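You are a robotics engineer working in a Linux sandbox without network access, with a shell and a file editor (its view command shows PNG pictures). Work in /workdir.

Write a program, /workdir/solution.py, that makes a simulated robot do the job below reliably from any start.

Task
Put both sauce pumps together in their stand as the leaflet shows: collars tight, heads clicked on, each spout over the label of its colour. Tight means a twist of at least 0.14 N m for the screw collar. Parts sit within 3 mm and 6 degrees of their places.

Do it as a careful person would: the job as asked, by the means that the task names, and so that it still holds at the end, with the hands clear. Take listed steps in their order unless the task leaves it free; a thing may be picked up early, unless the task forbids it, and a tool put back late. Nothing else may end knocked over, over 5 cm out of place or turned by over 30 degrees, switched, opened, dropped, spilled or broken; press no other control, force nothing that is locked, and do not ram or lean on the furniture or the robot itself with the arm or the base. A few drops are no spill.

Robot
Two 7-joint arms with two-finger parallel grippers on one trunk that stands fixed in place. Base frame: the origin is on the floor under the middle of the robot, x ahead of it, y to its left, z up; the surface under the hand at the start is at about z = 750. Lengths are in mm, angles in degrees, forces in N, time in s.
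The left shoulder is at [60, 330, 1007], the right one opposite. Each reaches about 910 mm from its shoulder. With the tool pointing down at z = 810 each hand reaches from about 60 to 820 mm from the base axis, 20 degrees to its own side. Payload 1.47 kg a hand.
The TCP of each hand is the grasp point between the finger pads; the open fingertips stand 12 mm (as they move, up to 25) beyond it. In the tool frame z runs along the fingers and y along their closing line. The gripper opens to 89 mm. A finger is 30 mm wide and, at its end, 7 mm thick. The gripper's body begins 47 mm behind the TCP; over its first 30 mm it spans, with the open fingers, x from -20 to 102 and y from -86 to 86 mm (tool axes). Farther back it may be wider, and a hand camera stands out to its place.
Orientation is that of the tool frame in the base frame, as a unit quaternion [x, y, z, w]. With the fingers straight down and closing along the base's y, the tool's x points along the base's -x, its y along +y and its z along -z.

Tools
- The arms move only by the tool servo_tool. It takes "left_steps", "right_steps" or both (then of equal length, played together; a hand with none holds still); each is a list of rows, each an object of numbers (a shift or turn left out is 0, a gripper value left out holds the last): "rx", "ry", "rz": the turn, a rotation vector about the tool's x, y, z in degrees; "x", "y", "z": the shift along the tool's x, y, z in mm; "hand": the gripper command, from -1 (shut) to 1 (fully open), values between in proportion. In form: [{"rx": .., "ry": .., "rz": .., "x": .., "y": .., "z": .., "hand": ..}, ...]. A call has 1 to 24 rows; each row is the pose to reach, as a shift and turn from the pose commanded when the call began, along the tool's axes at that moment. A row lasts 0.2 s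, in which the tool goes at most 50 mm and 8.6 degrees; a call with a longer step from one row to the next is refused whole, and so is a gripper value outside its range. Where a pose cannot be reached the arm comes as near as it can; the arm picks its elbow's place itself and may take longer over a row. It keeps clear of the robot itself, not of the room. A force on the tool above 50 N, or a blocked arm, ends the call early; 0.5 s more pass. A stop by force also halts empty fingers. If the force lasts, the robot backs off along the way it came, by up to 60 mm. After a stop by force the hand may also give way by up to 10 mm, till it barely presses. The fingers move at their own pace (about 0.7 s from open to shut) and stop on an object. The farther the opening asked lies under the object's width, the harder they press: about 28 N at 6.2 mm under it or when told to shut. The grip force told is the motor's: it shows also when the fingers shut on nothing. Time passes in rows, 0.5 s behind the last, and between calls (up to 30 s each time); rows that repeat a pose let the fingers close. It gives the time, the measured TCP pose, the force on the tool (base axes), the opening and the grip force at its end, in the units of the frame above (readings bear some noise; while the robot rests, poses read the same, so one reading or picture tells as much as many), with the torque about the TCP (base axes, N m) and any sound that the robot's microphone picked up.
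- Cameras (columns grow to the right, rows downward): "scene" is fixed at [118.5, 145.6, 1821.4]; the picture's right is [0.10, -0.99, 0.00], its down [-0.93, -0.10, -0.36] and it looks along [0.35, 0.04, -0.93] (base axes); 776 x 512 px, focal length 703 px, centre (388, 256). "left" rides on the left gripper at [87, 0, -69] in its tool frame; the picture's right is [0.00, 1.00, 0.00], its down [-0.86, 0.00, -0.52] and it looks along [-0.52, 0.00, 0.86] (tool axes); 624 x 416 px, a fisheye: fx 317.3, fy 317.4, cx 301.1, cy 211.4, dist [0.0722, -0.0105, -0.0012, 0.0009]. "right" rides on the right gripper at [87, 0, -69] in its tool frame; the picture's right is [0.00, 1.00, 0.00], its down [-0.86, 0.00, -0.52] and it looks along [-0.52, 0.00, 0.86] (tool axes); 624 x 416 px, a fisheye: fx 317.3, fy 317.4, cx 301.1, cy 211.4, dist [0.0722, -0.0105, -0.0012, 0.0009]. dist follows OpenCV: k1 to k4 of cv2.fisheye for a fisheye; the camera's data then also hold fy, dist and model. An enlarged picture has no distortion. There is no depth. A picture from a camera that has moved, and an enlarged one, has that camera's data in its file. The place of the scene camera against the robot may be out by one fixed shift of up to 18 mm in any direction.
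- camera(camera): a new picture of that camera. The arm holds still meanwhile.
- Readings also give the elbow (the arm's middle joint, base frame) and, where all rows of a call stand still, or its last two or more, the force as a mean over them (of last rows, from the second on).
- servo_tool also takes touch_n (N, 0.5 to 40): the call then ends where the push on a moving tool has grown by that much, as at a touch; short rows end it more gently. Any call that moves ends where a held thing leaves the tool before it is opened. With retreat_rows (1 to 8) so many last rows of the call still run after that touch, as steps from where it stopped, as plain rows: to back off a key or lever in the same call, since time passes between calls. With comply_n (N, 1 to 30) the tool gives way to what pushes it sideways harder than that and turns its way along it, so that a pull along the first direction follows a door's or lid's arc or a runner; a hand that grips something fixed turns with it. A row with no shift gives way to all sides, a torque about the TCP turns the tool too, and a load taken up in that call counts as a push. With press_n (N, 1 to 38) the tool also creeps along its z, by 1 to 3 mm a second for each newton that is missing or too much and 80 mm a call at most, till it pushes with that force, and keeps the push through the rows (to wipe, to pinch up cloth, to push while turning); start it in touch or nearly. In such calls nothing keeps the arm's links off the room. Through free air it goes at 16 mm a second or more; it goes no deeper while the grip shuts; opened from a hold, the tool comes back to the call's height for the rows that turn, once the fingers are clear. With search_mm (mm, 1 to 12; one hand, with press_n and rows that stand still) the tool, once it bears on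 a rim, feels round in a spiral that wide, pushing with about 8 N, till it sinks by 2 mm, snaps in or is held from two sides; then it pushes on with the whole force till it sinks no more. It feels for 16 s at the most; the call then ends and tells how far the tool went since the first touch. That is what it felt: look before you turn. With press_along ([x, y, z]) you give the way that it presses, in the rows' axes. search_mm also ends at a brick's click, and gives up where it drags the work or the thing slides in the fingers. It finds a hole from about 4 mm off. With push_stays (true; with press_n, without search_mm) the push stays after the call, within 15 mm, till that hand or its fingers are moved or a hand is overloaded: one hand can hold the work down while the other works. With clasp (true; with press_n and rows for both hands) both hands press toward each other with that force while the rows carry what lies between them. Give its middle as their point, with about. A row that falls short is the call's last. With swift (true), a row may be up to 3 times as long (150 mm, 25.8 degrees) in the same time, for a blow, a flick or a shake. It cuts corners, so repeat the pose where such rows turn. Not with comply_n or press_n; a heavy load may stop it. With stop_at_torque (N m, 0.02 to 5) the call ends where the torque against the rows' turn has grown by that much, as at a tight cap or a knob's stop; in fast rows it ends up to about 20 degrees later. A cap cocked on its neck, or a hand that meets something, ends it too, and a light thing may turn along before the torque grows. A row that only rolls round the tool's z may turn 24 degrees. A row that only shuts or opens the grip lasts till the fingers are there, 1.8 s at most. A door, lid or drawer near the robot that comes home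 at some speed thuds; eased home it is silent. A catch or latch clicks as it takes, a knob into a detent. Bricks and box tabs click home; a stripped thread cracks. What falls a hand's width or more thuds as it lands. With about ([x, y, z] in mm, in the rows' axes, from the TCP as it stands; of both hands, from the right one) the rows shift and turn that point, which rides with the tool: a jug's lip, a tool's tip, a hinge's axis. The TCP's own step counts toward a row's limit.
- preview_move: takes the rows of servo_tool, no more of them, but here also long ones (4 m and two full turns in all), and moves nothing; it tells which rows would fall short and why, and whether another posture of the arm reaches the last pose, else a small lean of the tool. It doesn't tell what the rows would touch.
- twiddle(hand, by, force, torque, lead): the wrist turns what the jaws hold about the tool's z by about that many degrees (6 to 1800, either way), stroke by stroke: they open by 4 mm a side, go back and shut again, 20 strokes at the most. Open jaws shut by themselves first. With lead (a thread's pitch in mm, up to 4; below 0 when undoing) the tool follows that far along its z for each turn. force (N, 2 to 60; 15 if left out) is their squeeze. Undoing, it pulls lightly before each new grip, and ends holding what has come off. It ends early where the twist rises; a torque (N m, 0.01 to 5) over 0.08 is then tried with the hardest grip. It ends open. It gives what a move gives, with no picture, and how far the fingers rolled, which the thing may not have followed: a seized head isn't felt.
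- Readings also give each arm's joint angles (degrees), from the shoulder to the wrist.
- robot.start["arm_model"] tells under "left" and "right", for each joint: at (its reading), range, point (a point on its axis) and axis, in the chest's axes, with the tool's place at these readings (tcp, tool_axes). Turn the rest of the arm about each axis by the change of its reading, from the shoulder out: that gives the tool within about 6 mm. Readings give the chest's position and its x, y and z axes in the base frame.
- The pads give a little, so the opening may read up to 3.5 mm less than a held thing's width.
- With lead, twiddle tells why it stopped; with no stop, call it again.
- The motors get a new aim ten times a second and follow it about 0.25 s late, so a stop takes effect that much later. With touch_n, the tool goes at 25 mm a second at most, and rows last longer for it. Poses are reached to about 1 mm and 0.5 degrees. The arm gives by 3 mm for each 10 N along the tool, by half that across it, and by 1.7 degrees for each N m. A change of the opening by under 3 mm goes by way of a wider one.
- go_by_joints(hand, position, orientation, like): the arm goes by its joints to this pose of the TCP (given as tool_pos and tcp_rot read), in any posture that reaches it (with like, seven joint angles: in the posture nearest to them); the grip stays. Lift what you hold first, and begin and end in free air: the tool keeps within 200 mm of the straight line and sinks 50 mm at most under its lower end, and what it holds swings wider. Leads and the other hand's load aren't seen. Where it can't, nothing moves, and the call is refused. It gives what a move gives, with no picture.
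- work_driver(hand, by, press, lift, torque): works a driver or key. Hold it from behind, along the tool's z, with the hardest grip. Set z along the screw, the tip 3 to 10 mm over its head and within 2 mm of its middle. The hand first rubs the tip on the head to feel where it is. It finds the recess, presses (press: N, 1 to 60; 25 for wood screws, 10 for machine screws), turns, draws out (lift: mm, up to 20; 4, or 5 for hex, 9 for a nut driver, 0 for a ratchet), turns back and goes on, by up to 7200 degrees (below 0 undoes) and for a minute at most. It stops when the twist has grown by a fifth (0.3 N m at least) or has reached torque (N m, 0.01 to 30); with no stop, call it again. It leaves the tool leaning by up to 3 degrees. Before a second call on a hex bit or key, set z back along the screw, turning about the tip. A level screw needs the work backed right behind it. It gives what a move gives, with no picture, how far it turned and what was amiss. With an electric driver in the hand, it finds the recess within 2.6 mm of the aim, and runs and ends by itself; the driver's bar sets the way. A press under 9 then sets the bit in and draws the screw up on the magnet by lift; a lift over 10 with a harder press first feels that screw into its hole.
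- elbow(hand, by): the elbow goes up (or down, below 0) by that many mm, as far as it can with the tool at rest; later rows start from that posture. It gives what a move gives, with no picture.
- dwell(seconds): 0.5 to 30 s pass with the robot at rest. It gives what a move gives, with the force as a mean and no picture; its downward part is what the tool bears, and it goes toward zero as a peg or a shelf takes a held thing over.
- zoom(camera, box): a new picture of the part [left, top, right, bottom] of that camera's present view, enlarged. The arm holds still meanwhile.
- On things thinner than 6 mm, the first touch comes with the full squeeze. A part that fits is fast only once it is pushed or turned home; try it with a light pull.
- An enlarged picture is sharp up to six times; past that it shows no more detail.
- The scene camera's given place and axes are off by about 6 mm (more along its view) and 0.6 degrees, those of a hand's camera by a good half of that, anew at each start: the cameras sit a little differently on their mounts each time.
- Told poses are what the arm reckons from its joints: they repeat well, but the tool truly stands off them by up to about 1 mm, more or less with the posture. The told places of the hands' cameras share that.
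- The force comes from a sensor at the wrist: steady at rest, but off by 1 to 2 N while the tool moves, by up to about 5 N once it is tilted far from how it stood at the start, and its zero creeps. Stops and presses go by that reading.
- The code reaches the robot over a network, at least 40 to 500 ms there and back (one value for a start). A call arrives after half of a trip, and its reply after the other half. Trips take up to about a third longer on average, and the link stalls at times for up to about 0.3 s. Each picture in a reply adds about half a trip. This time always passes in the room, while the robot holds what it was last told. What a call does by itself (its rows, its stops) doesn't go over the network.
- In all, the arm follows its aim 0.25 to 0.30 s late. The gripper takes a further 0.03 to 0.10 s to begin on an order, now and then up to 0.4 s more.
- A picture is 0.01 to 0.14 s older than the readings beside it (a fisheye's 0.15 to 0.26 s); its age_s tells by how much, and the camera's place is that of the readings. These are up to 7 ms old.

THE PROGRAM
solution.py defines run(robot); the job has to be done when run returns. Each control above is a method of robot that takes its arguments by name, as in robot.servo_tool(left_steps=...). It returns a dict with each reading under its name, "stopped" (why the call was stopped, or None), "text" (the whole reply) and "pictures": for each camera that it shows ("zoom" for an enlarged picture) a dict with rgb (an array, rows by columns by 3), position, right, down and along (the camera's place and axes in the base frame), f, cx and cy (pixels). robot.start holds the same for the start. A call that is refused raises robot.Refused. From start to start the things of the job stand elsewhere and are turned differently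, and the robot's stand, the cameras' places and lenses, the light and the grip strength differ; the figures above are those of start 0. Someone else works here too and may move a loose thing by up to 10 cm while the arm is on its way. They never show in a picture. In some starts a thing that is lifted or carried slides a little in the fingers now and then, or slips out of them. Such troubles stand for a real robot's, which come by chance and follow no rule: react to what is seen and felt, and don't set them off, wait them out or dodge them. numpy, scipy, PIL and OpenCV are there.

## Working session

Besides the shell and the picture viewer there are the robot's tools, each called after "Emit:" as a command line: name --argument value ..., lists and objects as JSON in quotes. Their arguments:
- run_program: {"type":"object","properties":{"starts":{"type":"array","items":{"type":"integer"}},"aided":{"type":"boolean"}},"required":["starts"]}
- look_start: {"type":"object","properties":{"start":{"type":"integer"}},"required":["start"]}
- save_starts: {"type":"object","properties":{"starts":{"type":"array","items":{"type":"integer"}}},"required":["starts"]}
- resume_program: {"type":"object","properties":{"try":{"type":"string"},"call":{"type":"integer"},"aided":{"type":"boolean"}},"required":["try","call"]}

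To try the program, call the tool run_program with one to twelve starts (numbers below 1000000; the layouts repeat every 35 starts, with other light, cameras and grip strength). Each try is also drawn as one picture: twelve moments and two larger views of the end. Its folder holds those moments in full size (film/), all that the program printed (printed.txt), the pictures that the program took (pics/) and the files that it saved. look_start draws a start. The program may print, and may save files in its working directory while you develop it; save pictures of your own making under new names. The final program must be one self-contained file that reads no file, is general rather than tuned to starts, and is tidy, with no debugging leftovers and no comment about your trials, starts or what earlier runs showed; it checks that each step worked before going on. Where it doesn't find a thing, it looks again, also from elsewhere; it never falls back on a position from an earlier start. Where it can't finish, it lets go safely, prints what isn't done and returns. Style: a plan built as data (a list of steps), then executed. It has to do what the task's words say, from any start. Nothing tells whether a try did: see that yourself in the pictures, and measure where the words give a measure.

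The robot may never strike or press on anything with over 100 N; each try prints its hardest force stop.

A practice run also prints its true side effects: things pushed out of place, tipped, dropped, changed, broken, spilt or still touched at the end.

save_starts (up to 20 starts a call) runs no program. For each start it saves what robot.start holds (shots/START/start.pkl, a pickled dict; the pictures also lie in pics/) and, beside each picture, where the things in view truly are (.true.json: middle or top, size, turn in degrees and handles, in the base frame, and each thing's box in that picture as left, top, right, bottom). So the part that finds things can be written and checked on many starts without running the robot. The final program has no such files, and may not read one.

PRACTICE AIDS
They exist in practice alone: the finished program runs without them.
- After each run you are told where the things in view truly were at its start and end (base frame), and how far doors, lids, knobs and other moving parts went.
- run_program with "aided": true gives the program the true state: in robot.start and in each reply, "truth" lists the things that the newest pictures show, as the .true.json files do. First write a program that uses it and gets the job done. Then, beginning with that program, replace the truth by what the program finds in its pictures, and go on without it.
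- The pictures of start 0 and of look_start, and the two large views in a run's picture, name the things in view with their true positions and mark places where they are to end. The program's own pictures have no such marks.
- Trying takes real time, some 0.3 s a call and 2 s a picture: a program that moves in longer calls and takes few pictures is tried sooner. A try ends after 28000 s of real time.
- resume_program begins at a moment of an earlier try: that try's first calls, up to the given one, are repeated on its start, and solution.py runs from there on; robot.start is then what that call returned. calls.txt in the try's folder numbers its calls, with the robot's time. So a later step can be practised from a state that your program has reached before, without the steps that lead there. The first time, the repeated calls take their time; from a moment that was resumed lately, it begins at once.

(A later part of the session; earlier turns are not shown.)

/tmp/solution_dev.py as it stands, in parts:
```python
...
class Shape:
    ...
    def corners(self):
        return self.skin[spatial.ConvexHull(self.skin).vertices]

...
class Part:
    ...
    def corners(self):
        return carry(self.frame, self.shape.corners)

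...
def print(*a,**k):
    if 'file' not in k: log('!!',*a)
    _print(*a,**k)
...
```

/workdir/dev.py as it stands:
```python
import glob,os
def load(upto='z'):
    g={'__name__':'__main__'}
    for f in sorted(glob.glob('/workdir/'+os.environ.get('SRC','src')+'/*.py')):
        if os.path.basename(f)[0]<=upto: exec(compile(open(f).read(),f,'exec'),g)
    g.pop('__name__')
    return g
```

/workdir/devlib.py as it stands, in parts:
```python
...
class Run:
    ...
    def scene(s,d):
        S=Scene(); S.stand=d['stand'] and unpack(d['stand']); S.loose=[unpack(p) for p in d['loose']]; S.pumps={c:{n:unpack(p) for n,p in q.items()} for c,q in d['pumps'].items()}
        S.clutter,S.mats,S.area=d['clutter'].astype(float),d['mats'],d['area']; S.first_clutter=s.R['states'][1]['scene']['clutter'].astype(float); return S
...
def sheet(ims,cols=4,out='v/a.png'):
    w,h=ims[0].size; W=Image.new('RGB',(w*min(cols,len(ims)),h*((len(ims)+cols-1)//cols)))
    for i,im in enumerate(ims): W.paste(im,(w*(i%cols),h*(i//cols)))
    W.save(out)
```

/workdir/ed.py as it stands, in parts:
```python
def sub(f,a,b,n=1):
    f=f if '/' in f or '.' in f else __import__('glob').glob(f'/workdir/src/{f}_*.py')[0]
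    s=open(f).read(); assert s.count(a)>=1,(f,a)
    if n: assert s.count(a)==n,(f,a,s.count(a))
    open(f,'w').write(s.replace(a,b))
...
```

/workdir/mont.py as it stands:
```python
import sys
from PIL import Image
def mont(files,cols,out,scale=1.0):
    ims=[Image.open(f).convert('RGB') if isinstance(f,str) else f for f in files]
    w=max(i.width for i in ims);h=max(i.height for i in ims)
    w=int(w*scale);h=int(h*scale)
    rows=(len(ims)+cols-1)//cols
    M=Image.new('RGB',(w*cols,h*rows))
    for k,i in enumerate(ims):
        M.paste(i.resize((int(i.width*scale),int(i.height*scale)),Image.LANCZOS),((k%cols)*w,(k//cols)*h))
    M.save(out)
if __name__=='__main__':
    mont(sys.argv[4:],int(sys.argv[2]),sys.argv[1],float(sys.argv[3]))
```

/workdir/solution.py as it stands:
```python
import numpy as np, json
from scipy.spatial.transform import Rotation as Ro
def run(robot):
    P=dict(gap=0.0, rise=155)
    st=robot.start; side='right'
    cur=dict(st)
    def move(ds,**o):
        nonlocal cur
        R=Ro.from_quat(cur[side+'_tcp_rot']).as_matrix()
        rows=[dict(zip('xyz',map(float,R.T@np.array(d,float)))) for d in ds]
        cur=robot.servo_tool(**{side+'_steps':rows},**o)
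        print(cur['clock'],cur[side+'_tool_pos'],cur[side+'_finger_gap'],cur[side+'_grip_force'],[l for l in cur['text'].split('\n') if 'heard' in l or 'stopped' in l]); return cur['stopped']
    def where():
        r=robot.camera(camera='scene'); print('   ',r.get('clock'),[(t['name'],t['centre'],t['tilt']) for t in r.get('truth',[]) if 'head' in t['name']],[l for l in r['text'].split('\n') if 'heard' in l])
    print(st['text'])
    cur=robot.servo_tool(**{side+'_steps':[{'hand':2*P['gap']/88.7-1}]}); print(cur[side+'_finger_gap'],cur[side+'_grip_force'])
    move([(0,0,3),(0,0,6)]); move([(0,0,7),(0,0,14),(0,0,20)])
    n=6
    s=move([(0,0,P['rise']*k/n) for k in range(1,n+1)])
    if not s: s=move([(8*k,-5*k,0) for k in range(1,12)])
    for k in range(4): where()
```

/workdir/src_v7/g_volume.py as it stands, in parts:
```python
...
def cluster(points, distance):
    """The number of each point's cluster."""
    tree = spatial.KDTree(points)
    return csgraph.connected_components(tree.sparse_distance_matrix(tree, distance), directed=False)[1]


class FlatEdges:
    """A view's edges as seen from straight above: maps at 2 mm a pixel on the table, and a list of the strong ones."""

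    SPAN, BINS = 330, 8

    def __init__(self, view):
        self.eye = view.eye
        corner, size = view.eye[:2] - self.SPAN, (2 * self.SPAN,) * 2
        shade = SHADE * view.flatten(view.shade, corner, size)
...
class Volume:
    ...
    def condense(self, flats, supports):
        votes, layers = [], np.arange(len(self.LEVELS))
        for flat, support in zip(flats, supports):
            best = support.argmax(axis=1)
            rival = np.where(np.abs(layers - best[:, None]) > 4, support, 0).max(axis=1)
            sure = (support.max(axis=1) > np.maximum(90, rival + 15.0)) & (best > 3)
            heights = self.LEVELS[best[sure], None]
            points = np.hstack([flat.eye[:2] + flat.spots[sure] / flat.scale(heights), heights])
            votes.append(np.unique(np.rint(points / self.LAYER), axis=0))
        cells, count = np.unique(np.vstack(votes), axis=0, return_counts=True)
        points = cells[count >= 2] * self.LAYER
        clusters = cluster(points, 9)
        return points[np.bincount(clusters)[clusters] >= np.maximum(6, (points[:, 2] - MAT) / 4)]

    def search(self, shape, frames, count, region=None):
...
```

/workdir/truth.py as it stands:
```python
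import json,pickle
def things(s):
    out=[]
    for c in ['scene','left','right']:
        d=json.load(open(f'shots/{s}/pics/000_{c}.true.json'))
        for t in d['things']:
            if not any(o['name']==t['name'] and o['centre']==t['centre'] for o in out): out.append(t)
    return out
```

```bash
cd /workdir && cp /tmp/solution_dev.py solution.py && sed -n 1,110p src/c_shapes.py && grep -n "def gripper_shape" -A32 src/c_shapes.py
```

```text
# ---------------------------------------------------------------- shapes

class Shape:
    """A thing as convex solids, with the edges that a picture shows and spots that show its colour.

    An edge sample is a place, a direction and a radius: 0 for a sharp edge, else the outline of a tube.
    """

    SIDES = 12

    def __init__(self, step=3.0):
        self.step = step
        self.solids, self.edges = np.zeros((0, self.SIDES + 2, 4)), np.zeros((0, 7))
        self.skin, self.spots = np.zeros((0, 3)), {}

    def between(self, a, b, step=None):
        a, b = np.asarray(a, float), np.asarray(b, float)
        count = max(1, round(np.linalg.norm(b - a) / (step or self.step)))
        return a + (b - a) * ((np.arange(count) + 0.5) / count)[:, None]

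    def curve(self, places, ways, radius=0.0):
        ways = np.broadcast_to(unit(ways), places.shape)
        for side in {radius, -radius}:
            self.edges = np.vstack([self.edges, np.column_stack([places, ways, np.full(len(places), side)])])
        return self

    def line(self, a, b, radius=0.0):
        return self.curve(self.between(a, b), np.subtract(b, a), radius)

    def outline(self, xs, ys, z, corner=0.0):
        for x, y in zip(xs, ys):
            self.line((x, ys[0] + corner, z), (x, ys[1] - corner, z))
            self.line((xs[0] + corner, y, z), (xs[1] - corner, y, z))
        return self

    def ring(self, radius, z):
        spokes = circle(max(16, round(2 * math.pi * radius / self.step)))
        return self.curve(radius * spokes + z * Z, np.cross(Z, spokes))

    def solid(self, normals, points):
        planes = np.column_stack([normals, -np.sum(normals * points, axis=1)])
        self.solids = np.vstack([self.solids, np.resize(planes, (1, self.SIDES + 2, 4))])

    def block(self, xs, ys, zs, edges=True):
        low, high = np.array([xs, ys, zs], float).T
        self.solid(np.vstack([-np.eye(3), np.eye(3)]), np.repeat([low, high], 3, axis=0))
        grid = np.stack(np.meshgrid(*(np.linspace(a, b, math.ceil((b - a) / 5) + 1) for a, b in zip(low, high))), -1)
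        self.skin = np.vstack([self.skin, grid[((grid == low) | (grid == high)).any(axis=-1)]])
        if edges:
            self.outline(xs, ys, zs[0]).outline(xs, ys, zs[1])
            for x, y in itertools.product(xs, ys):
                self.line((x, y, zs[0]), (x, y, zs[1]))
        return self

    def rod(self, radius, a, b, edges=True):
        way = unit(np.subtract(b, a))
        spokes = carry(bend(Z, way), circle(self.SIDES))
        flats = a + spokes * radius * math.cos(math.pi / self.SIDES)
        self.solid(np.vstack([spokes, -way, way]), np.vstack([flats, a, b]))
        axis = np.vstack([a, self.between(a, b, 5), b])
        self.skin = np.vstack([self.skin, a, b, (axis[:, None] + radius * spokes).reshape(-1, 3)])
        return self.line(a, b, radius) if edges else self

    def post(self, radius, low, high, edges=True):
        return self.rod(radius, low * Z, high * Z, edges)

    def paint(self, colour, *places):
        self.spots[colour] = np.vstack(places)
        return self

    def middle(self):
        return (self.skin.min(axis=0) + self.skin.max(axis=0)) / 2

    def radius(self):
        return np.linalg.norm(self.skin - self.middle, axis=1).max()

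    def corners(self):
        return self.skin[spatial.ConvexHull(self.skin).vertices]

    def hull(self):
        return np.unique(spatial.ConvexHull(self.corners).equations.round(3), axis=0)

    def solids_at(self, frame):
        return self.solids @ inverse(frame)


def circle(count):
    turns = np.arange(count) * 2 * math.pi / count
    return np.column_stack([np.cos(turns), np.sin(turns), np.zeros(count)])


def sleeve(radius, *heights):
    return np.vstack([radius * circle(10) + z * Z for z in heights])


def lattice(xs, ys, zs):
    return np.array(list(itertools.product(xs, ys, zs)), float)


def depth_in(solids, points):
    """How deep each point lies in any of the solids (below 0: outside them all)."""
    return -(np.einsum("skj,...j->...sk", solids[..., :3], points) + solids[..., 3]).max(axis=-1).min(axis=-1, initial=np.inf)


206:def gripper_shape(gap):
207-    """The gripper, its camera and the wrist, in the tool's frame."""
208-    half, tip = gap / 2, finger_tip(gap)
209-    shape = Shape()
210-    for side in (-1, 1):
211-        shape.block((-15, 15), sorted((side * half, side * (half + 7))), (tip - 40, tip), False)
212-        shape.block((-9, 9), sorted((side * half, side * (half + 13))), (tip - 40, tip - 9), False)
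213-        knuckle, elbow = np.array([0, side * (half + 12), tip - 46]), (0, side * (47 + 0.75 * half), tip - 70)
214-        shape.rod(11, knuckle, elbow, False).rod(11, knuckle + 6 * Z, (0, side * 20, -70), False)
215-        shape.rod(10, elbow, (0, side * 35, -105), False)
216-    shape.block((-22, 30), (-52, 52), (-100, -47), False).block((-38, 38), (-52, 52), (-170, -100), False)
217-    shape.block((-57, -31), (-16, 16), (-118, -82), False).rod(12, (37, 0, -122), (85, 0, -92), False)
218-    return shape.block((74, 112), (-15, 15), (-100, -65), False).post(50, -340, -160, False)
```

```bash
cd /workdir && export OMP_NUM_THREADS=1 OPENBLAS_NUM_THREADS=1 && cat > t_map.py <<'E'
from devlib import *
def draw(S,paths=(),text=''):
    k=0.75; W=Image.new('RGB',(int(1400*k),int(800*k)),(30,30,30)); d=ImageDraw.Draw(W)
    P=lambda p:((800-p[1])*k,(950-p[0])*k)
    col=lambda z:tuple(int(v) for v in cv2.applyColorMap(np.uint8([[np.clip((z-750)/200*255,0,255)]]),cv2.COLORMAP_TURBO)[0,0][::-1])
    for m in S.mats: d.polygon([P(p) for p in m],outline=(90,90,140))
    for p in S.clutter[np.argsort(S.clutter[:,2])]: x,y=P(p); d.rectangle((x-1,y-1,x+1,y+1),fill=col(p[2]))
    for q in S.parts:
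        h=q.corners[spatial.ConvexHull(q.corners[:,:2]).vertices]; d.polygon([P(p) for p in h],outline=(255,255,255))
    for path in paths:
        for p in path: x,y=P(p); d.ellipse((x-4,y-4,x+4,y+4),fill=col(p[2]),outline=(255,255,255))
    d.text((5,5),text,fill=(255,255,0),font_size=16); return W
if __name__=='__main__':
    ims=[]
    for a in sys.argv[1:]:
        r,n=a.split(':'); R=Run(r); st=R.R['states'][int(n)]; ims.append(draw(R.scene(st['scene']),text=a+' '+st['step']))
    sheet(ims,2)
E
python3 t_map.py 022_start70:1 022_start70:-4 022_start100:1 022_start102:-4
```

```text
(no output)
```

View /workdir/v/a.png

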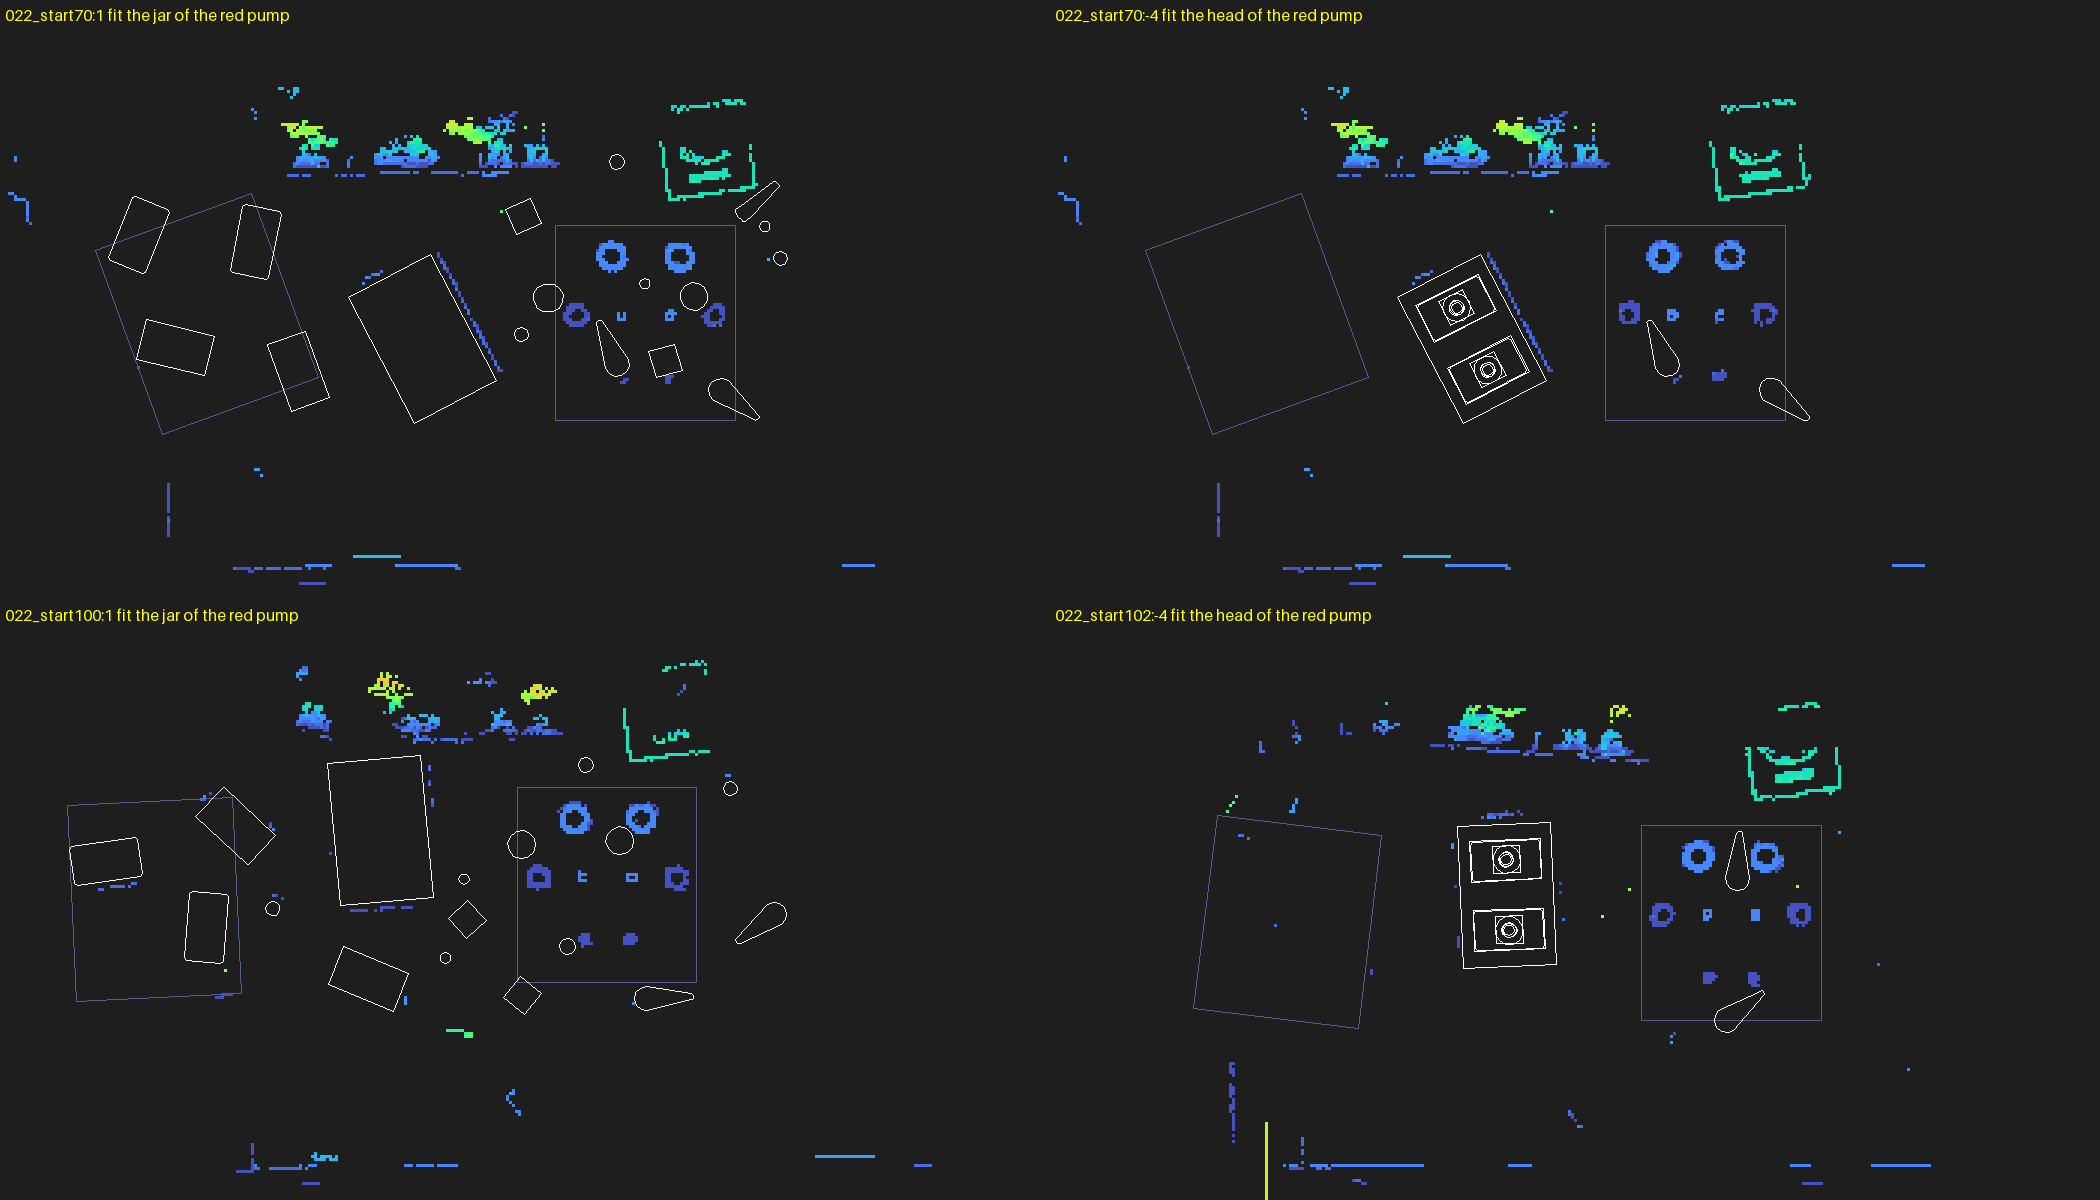

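```bash
cd /workdir && cat > /tmp/e2.py <<'E'
import numpy as np, json
from scipy.spatial.transform import Rotation as Ro
def run(robot):
    P=PARAMS
    st=robot.start; side='right'
    cur=dict(st)
    def move(ds,hand=None,**o):
        nonlocal cur
        R=Ro.from_quat(cur[side+'_tcp_rot']).as_matrix()
        rows=[dict(zip('xyz',map(float,R.T@np.array(d,float)))) for d in ds]
        cur=robot.servo_tool(**{side+'_steps':rows},**o)
        print(cur['clock'],cur[side+'_tool_pos'],cur[side+'_finger_gap'],cur[side+'_grip_force'],[l[:40] for l in cur['text'].split('\n') if 'heard' in l or 'stopped' in l]); return cur['stopped']
    def where():
        r=robot.camera(camera='scene'); print('   ',r.get('clock'),[(t['name'],t['centre'],t['tilt']) for t in r.get('truth',[]) if 'head' in t['name']],[l for l in r['text'].split('\n') if 'heard' in l])
    cur=robot.servo_tool(**{side+'_steps':[{'hand':2*P['gap']/88.7-1}]}); print(cur[side+'_finger_gap'],cur[side+'_grip_force'])
    move([(0,0,3),(0,0,6)]); move([(0,0,7),(0,0,14),(0,0,20)])
    n=6
    s=move([(0,0,P['rise']*k/n) for k in range(1,n+1)])
    if P.get('open'): robot.servo_tool(**{side+'_steps':[{'hand':0.1}]}); robot.dwell(seconds=2)
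    elif not s: s=move([(0,-20*k,0) for k in range(1,12)])
    where()
E
sed 's/PARAMS/dict(gap=29.0, rise=155)/' /tmp/e2.py > solution.py
```

```text
(no output)
```

Emit:
resume_program --try "022_start96" --call 648 --aided true

```text
start 96: the program ran to its end; ended at 1345 s after 6 calls; force stops 0; side effects: sp head red is still touched; picture: runs/024_start96/film.png
truly, at the start (base frame, mm): pump stand middle [571.0, 127.0, 774.0], turned 78.0 degrees; sauce jar middle [607.0, 519.0, 802.0], turned -122.0 degrees; jar lid middle [495.0, 492.0, 767.0], turned 37.0 degrees; pump barrel middle [639.0, -261.0, 811.0], turned 18.0 degrees; valve ball middle [359.0, -69.0, 757.0], turned -31.0 degrees; pump spring middle [456.0, 101.0, 781.0], turned -87.0 degrees; pump plunger middle [429.0, -339.0, 784.0], turned -178.0 degrees; sauce jar middle [647.0, 394.0, 802.0], turned -167.0 degrees; jar lid middle [429.0, 352.0, 767.0], turned -167.0 degrees; pump barrel middle [455.0, -160.0, 811.0], turned 20.0 degrees; valve ball middle [381.0, -127.0, 757.0], turned 25.0 degrees; pump spring middle [475.0, -321.0, 781.0], turned -2.0 degrees; pump plunger middle [523.0, -373.0, 784.0], turned 94.0 degrees; screw collar middle [629.0, -53.0, 766.0], turned 158.0 degrees; red pump head middle [418.0, 182.0, 762.0], turned -167.0 degrees; screw collar middle [546.0, -317.0, 758.0], turned 68.0 degrees
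truly, at the end (base frame, mm): pump stand middle [571.0, 127.0, 774.0], turned 78.0 degrees; sauce jar middle [580.0, 172.0, 802.0], turned 78.0 degrees; jar lid middle [580.0, 171.0, 849.0], turned 78.0 degrees; pump barrel middle [561.0, 81.0, 819.0], turned 77.0 degrees; pump plunger middle [560.0, 82.0, 871.0], turned 37.0 degrees; sauce jar middle [561.0, 82.0, 802.0], turned -103.0 degrees; jar lid middle [561.0, 82.0, 849.0], turned 77.0 degrees; pump barrel middle [580.0, 171.0, 819.0], turned 77.0 degrees; pump plunger middle [580.0, 171.0, 871.0], turned 85.0 degrees; screw collar middle [580.0, 171.0, 868.0], turned -61.0 degrees; red pump head middle [418.0, -38.0, 943.0], turned -167.0 degrees; screw collar middle [561.0, 81.0, 868.0], turned 97.0 degrees; green pump head middle [431.0, 4.0, 762.0], turned -118.0 degrees; pump drying board middle [520.0, -160.0, 766.0], turned -90.0 degrees; standing paper napkin middle [749.0, -240.0, 840.0], its own corners [[748.0, -208.0, 790.0], [753.0, -272.0, 790.0], [755.0, -282.0, 888.0], [742.0, -198.0, 888.0]], 8% lying open; full napkin box middle [750.0, -240.0, 785.0], turned -82.0 degrees
32.8 6.3
1337.8 [421.3, 165.3, 792.0] 32.8 6.3 []
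1339.2 [421.7, 165.2, 812.3] 32.8 6.3 []
1341.2 [421.6, 165.5, 966.4] 32.8 6.1 []
1344.2 [421.4, -54.6, 966.8] 32.8 6.5 []
    None [('red pump head', [418.0, -38.0, 943.0], 0), ('green pump head', [431.0, 4.0, 762.0], 0)] []
```

```bash
cd /workdir && sed 's/PARAMS/dict(gap=0.0, rise=150, open=1)/' /tmp/e2.py > solution.py
```

```text
(no output)
```

Emit:
resume_program --try "022_start96" --call 648 --aided true

```text
start 96: the program ran to its end; ended at 1346 s after 7 calls; force stops 0; side effects: none; picture: runs/025_start96/film.png
truly, at the start (base frame, mm): pump stand middle [571.0, 127.0, 774.0], turned 78.0 degrees; sauce jar middle [607.0, 519.0, 802.0], turned -122.0 degrees; jar lid middle [495.0, 492.0, 767.0], turned 37.0 degrees; pump barrel middle [639.0, -261.0, 811.0], turned 18.0 degrees; valve ball middle [359.0, -69.0, 757.0], turned -31.0 degrees; pump spring middle [456.0, 101.0, 781.0], turned -87.0 degrees; pump plunger middle [429.0, -339.0, 784.0], turned -178.0 degrees; sauce jar middle [647.0, 394.0, 802.0], turned -167.0 degrees; jar lid middle [429.0, 352.0, 767.0], turned -167.0 degrees; pump barrel middle [455.0, -160.0, 811.0], turned 20.0 degrees; valve ball middle [381.0, -127.0, 757.0], turned 25.0 degrees; pump spring middle [475.0, -321.0, 781.0], turned -2.0 degrees; pump plunger middle [523.0, -373.0, 784.0], turned 94.0 degrees; screw collar middle [629.0, -53.0, 766.0], turned 158.0 degrees; red pump head middle [418.0, 182.0, 762.0], turned -167.0 degrees; screw collar middle [546.0, -317.0, 758.0], turned 68.0 degrees
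truly, at the end (base frame, mm): pump stand middle [571.0, 127.0, 774.0], turned 78.0 degrees; sauce jar middle [580.0, 172.0, 802.0], turned 78.0 degrees; jar lid middle [580.0, 171.0, 849.0], turned 78.0 degrees; pump barrel middle [561.0, 81.0, 819.0], turned 77.0 degrees; pump plunger middle [560.0, 82.0, 871.0], turned 37.0 degrees; sauce jar middle [561.0, 82.0, 802.0], turned -103.0 degrees; jar lid middle [561.0, 82.0, 849.0], turned 77.0 degrees; pump barrel middle [580.0, 171.0, 819.0], turned 77.0 degrees; pump plunger middle [580.0, 171.0, 871.0], turned 85.0 degrees; screw collar middle [580.0, 171.0, 868.0], turned -61.0 degrees; red pump head middle [466.0, 186.0, 762.0], turned 53.0 degrees; screw collar middle [561.0, 81.0, 868.0], turned 97.0 degrees; green pump head middle [431.0, 4.0, 762.0], turned -118.0 degrees; jar drying board middle [520.0, 419.0, 754.0], turned -77.0 degrees; pump drying board middle [520.0, -160.0, 766.0], turned -90.0 degrees; sauce pump leaflet middle [828.0, 156.0, 883.0], turned -95.0 degrees
32.8 23.3
1337.8 [421.3, 165.3, 791.9] 32.8 22.6 []
1339.2 [421.3, 165.2, 812.3] 32.8 22.9 []
1342.0 [421.8, 165.1, 961.3] 32.8 22.8 []
    None [('red pump head', [466.0, 186.0, 762.0], 180), ('green pump head', [431.0, 4.0, 762.0], 0)] []
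```

```bash
cd /workdir && sed 's/PARAMS/dict(gap=0.0, rise=18, open=1)/' /tmp/e2.py > solution.py
```

```text
(no output)
```

Emit:
resume_program --try "022_start96" --call 648 --aided true

```text
start 96: the program ran to its end; ended at 1346 s after 7 calls; force stops 0; side effects: none; picture: runs/026_start96/film.png
truly, at the start (base frame, mm): pump stand middle [571.0, 127.0, 774.0], turned 78.0 degrees; sauce jar middle [607.0, 519.0, 802.0], turned -122.0 degrees; jar lid middle [495.0, 492.0, 767.0], turned 37.0 degrees; pump barrel middle [639.0, -261.0, 811.0], turned 18.0 degrees; valve ball middle [359.0, -69.0, 757.0], turned -31.0 degrees; pump spring middle [456.0, 101.0, 781.0], turned -87.0 degrees; pump plunger middle [429.0, -339.0, 784.0], turned -178.0 degrees; sauce jar middle [647.0, 394.0, 802.0], turned -167.0 degrees; jar lid middle [429.0, 352.0, 767.0], turned -167.0 degrees; pump barrel middle [455.0, -160.0, 811.0], turned 20.0 degrees; valve ball middle [381.0, -127.0, 757.0], turned 25.0 degrees; pump spring middle [475.0, -321.0, 781.0], turned -2.0 degrees; pump plunger middle [523.0, -373.0, 784.0], turned 94.0 degrees; screw collar middle [629.0, -53.0, 766.0], turned 158.0 degrees; red pump head middle [418.0, 182.0, 762.0], turned -167.0 degrees; screw collar middle [546.0, -317.0, 758.0], turned 68.0 degrees
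truly, at the end (base frame, mm): pump stand middle [571.0, 127.0, 774.0], turned 78.0 degrees; sauce jar middle [580.0, 172.0, 802.0], turned 78.0 degrees; jar lid middle [580.0, 171.0, 849.0], turned 78.0 degrees; pump barrel middle [561.0, 81.0, 819.0], turned 77.0 degrees; pump plunger middle [560.0, 82.0, 871.0], turned 37.0 degrees; sauce jar middle [561.0, 82.0, 802.0], turned -103.0 degrees; jar lid middle [561.0, 82.0, 849.0], turned 77.0 degrees; pump barrel middle [580.0, 171.0, 819.0], turned 77.0 degrees; pump plunger middle [580.0, 171.0, 871.0], turned 85.0 degrees; screw collar middle [580.0, 171.0, 868.0], turned -61.0 degrees; red pump head middle [416.0, 192.0, 762.0], turned -167.0 degrees; screw collar middle [561.0, 81.0, 868.0], turned 97.0 degrees; green pump head middle [431.0, 4.0, 762.0], turned -118.0 degrees; jar drying board middle [520.0, 419.0, 754.0], turned -77.0 degrees; pump drying board middle [520.0, -160.0, 766.0], turned -90.0 degrees; sauce pump leaflet middle [828.0, 156.0, 883.0], turned -95.0 degrees
32.8 23.3
1337.8 [421.3, 165.3, 791.9] 32.8 22.6 []
1339.2 [421.3, 165.2, 812.3] 32.8 22.9 []
1341.2 [421.2, 165.0, 829.9] 32.8 22.8 []
    None [('red pump head', [416.0, 192.0, 762.0], 0), ('green pump head', [431.0, 4.0, 762.0], 0)] []
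```

```bash
cd /workdir && cp /tmp/solution_dev.py solution.py && cat t_mc.py ed.py
```

```text
from t_plan import *
RUNS=['020_start%d'%k for k in (36,37,41,42,43,46,49,53,59,66)]+['019_start10','019_start20']
RESTS={'jar':[spin(X,0),spin(X,90),spin(Y,90),spin(X,180)],'lid':[spin(X,0),spin(X,180)],'barrel':[spin(Y,87),spin(X,180)],'ball':[spin(X,0)],
 'spring':[spin(Y,90)],'plunger':[spin(Y,92),spin(X,180)],'collar':[spin(X,0),spin(X,180),spin(Y,90)],'head':[spin(X,0),spin(X,83),spin(X,-83),spin(X,180)]}
def case(seed,only=None):
    g=np.random.default_rng(seed); run=RUNS[g.integers(len(RUNS))]; S,H=setup(run)
    opts=[(n,k) for n in RESTS for k in range(len(RESTS[n])) if not only or n in only or f'{n}{k}' in only]; name,k=opts[g.integers(len(opts))]; col=list(POCKETS)[g.integers(2)]
    for n,c in itertools.product(SEATS,POCKETS):
        cand=[p for p in S.loose if p.kind is kind_for(n,c)]
        if (n,c)==(name,col): break
        if cand: S.loose.remove(cand[0])
        S.pumps[c][n]=Part(kind_for(n,c),S.seat(n,c))
    if not cand: return None
    p=cand[0]; org=p.middle; tree=spatial.KDTree(S.obstacles(S.others(p)))
    for _ in range(200):
        xy=(org+(S.stand.middle-org)*g.uniform())[:2]+g.normal(0,45,2)
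        p.frame=upright(*xy,0,g.uniform(0,360))@p.kind.resting(RESTS[name][k]); gr=S.ground(p.corners)
        if gr.max()>760 or gr.max()!=gr.min(): continue
        p.frame=moved(p.frame,gr.max()*Z)
        if tree.query(p.skin)[0].min()>4: return run,S,H,p,name,k,col,tree.query(p.skin)[0].min()
if __name__=='__main__':
    only=sys.argv[3:]
    for seed in range(int(sys.argv[1]),int(sys.argv[2])):
        c=case(seed,only)
        if not c: continue
        run,S,H,p,name,k,col,room=c; at=p.middle.round(); r=route(S,H,p,name,col)
        costs=[float(x.split()[1]) for x in r if 'None' not in x]
        print(seed,'FAIL' if 'None' in r[-1] or len(r)==5 else 'ok',f'{name}{k}',run[4:],at,f'room {room:.0f} r',[round(h.bearing(at)[1]) for h in H],'|',' | '.join(r),flush=True)
def sub(f,a,b,n=1):
    f=f if '/' in f or '.' in f else __import__('glob').glob(f'/workdir/src/{f}_*.py')[0]
    s=open(f).read(); assert s.count(a)>=1,(f,a)
    if n: assert s.count(a)==n,(f,a,s.count(a))
    open(f,'w').write(s.replace(a,b))
def block(f,start,end,new):
    f=f if '/' in f or '.' in f else __import__('glob').glob(f'/workdir/src/{f}_*.py')[0]
    s=open(f).read(); assert s.count(start)==1,(f,start,s.count(start)); a=s.index(start); b=s.index(end,a+1) if end else len(s)
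    open(f,'w').write(s[:a]+new+s[b:])
```

```bash
cd /workdir && cat t_plan.py && sed -n 1,96p src/a_geom.py | grep -n "^def \|^import\|^from\|^[A-Z]" 
```

```text
from devlib import *
class FakeRobot:
    def __init__(s,n): s.start=pickle.load(open(f'shots/{n%35}/start.pkl','rb'))
def desc(m,part):
    if m is None: return 'None'
    g=inverse(part.frame)@m.tool; t=m.target@inverse(squared(part))@m.tool
    return f'{m.cost:.1f} {m.hand.side[0]} w{m.width} lean {angle(m.tool[:3,2],-Z):.0f}->{angle(t[:3,2],-Z):.0f} tip {carry(g,[0,0,finger_tip(m.width)]).round()} to {m.target[:3,3].round()} t{Part(part.kind,m.target).tilt:.0f}'
def setup(run,state=1):
    R=Run(run); S=R.scene(R.R['states'][state]['scene']); F=FakeRobot(int(run.split('start')[1]))
    for p in S.parts: S.clutter=S.clutter[~p.accounts_for(S.clutter)]
    return S,[Hand(F,'left'),Hand(F,'right')]
def route(S,H,p,name,colour,verbose=True):
    out=[]
    for k in range(5):
        t1=time.time(); m,direct=next_move(S,H,p,name,colour,[])
        out.append(f'{time.time()-t1:.0f}s '+desc(m,p))
        if direct or m is None: break
        p.frame=p.kind.settled(m.target)
    return out
if __name__=='__main__':
  for run in sys.argv[1:]:
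    S,H=setup(run); print(run)
    for name in SEATS:
        for colour in POCKETS:
            c=[p for p in S.loose if p.kind is kind_for(name,colour)]
            if not c: continue
            p=c[0]; print(f'  {name} {p.middle.round()} t{p.tilt:.0f}',' | '.join(route(S,H,p,name,colour)),flush=True)
            S.loose.remove(p); S.pumps[colour][name]=Part(p.kind,S.seat(name,colour))
1:import contextlib
2:import copy
3:import functools
4:import itertools
5:import math
6:import operator
7:from dataclasses import dataclass, field
9:import cv2
10:import numpy as np
11:from scipy import ndimage, optimize, spatial
12:from scipy.sparse import csgraph
13:from scipy.spatial.transform import Rotation
18:X, Y, Z = np.eye(3)
22:def unit(v):
27:def pose(turn=None, place=(0, 0, 0)):
35:def shift(x=0.0, y=0.0, z=0.0):
39:def spin(axis, degrees):
43:def nudge(six):
48:def carry(frame, points):
52:def moved(frame, by):
57:def turn_of(frame):
61:def angle(a, b):
65:def yaw_of(frame):
69:def heading(degrees):
73:def wrap(degrees, period=360.0):
77:def bend(source, target):
85:def upright(x, y, z, yaw=0.0):
89:def aligned(frame, axis=Z):
94:def tool_pose(place, yaw, pitch=0.0):
```

```bash
cd /workdir && cp -r src src_v7b && export OMP_NUM_THREADS=1 OPENBLAS_NUM_THREADS=1 && python3 - <<'E'
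from ed import *
# specks
sub('g','''        points = cells[count >= 2] * self.LAYER
        clusters = cluster(points, 9)
        return points[np.bincount(clusters)[clusters] >= np.maximum(6, (points[:, 2] - MAT) / 4)]
''','''        return without_specks(cells[count >= 2] * self.LAYER, 6)
''')
sub('g','''class FlatEdges:''','''def without_specks(points, least):
    """The points in clusters of some size, which has to be the larger the higher they float."""
    clusters = cluster(points, 9)
    return points[np.bincount(clusters)[clusters] >= np.maximum(least, (points[:, 2] - MAT - 30) / 4)]


class FlatEdges:''')
E
grep -n "without_specks" -B2 -A4 src/g_volume.py | head -40
```

```text
9-
10-
11:def without_specks(points, least):
12-    """The points in clusters of some size, which has to be the larger the higher they float."""
13-    clusters = cluster(points, 9)
14-    return points[np.bincount(clusters)[clusters] >= np.maximum(least, (points[:, 2] - MAT - 30) / 4)]
15-
--
98-            votes.append(np.unique(np.rint(points / self.LAYER), axis=0))
99-        cells, count = np.unique(np.vstack(votes), axis=0, return_counts=True)
100:        return without_specks(cells[count >= 2] * self.LAYER, 6)
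101-
102-    def search(self, shape, frames, count, region=None):
103-        """The best places for a shape in any of these poses over the origin: anywhere, or among some points."""
104-        rim = math.ceil(shape.radius / self.CELL) + 1
```

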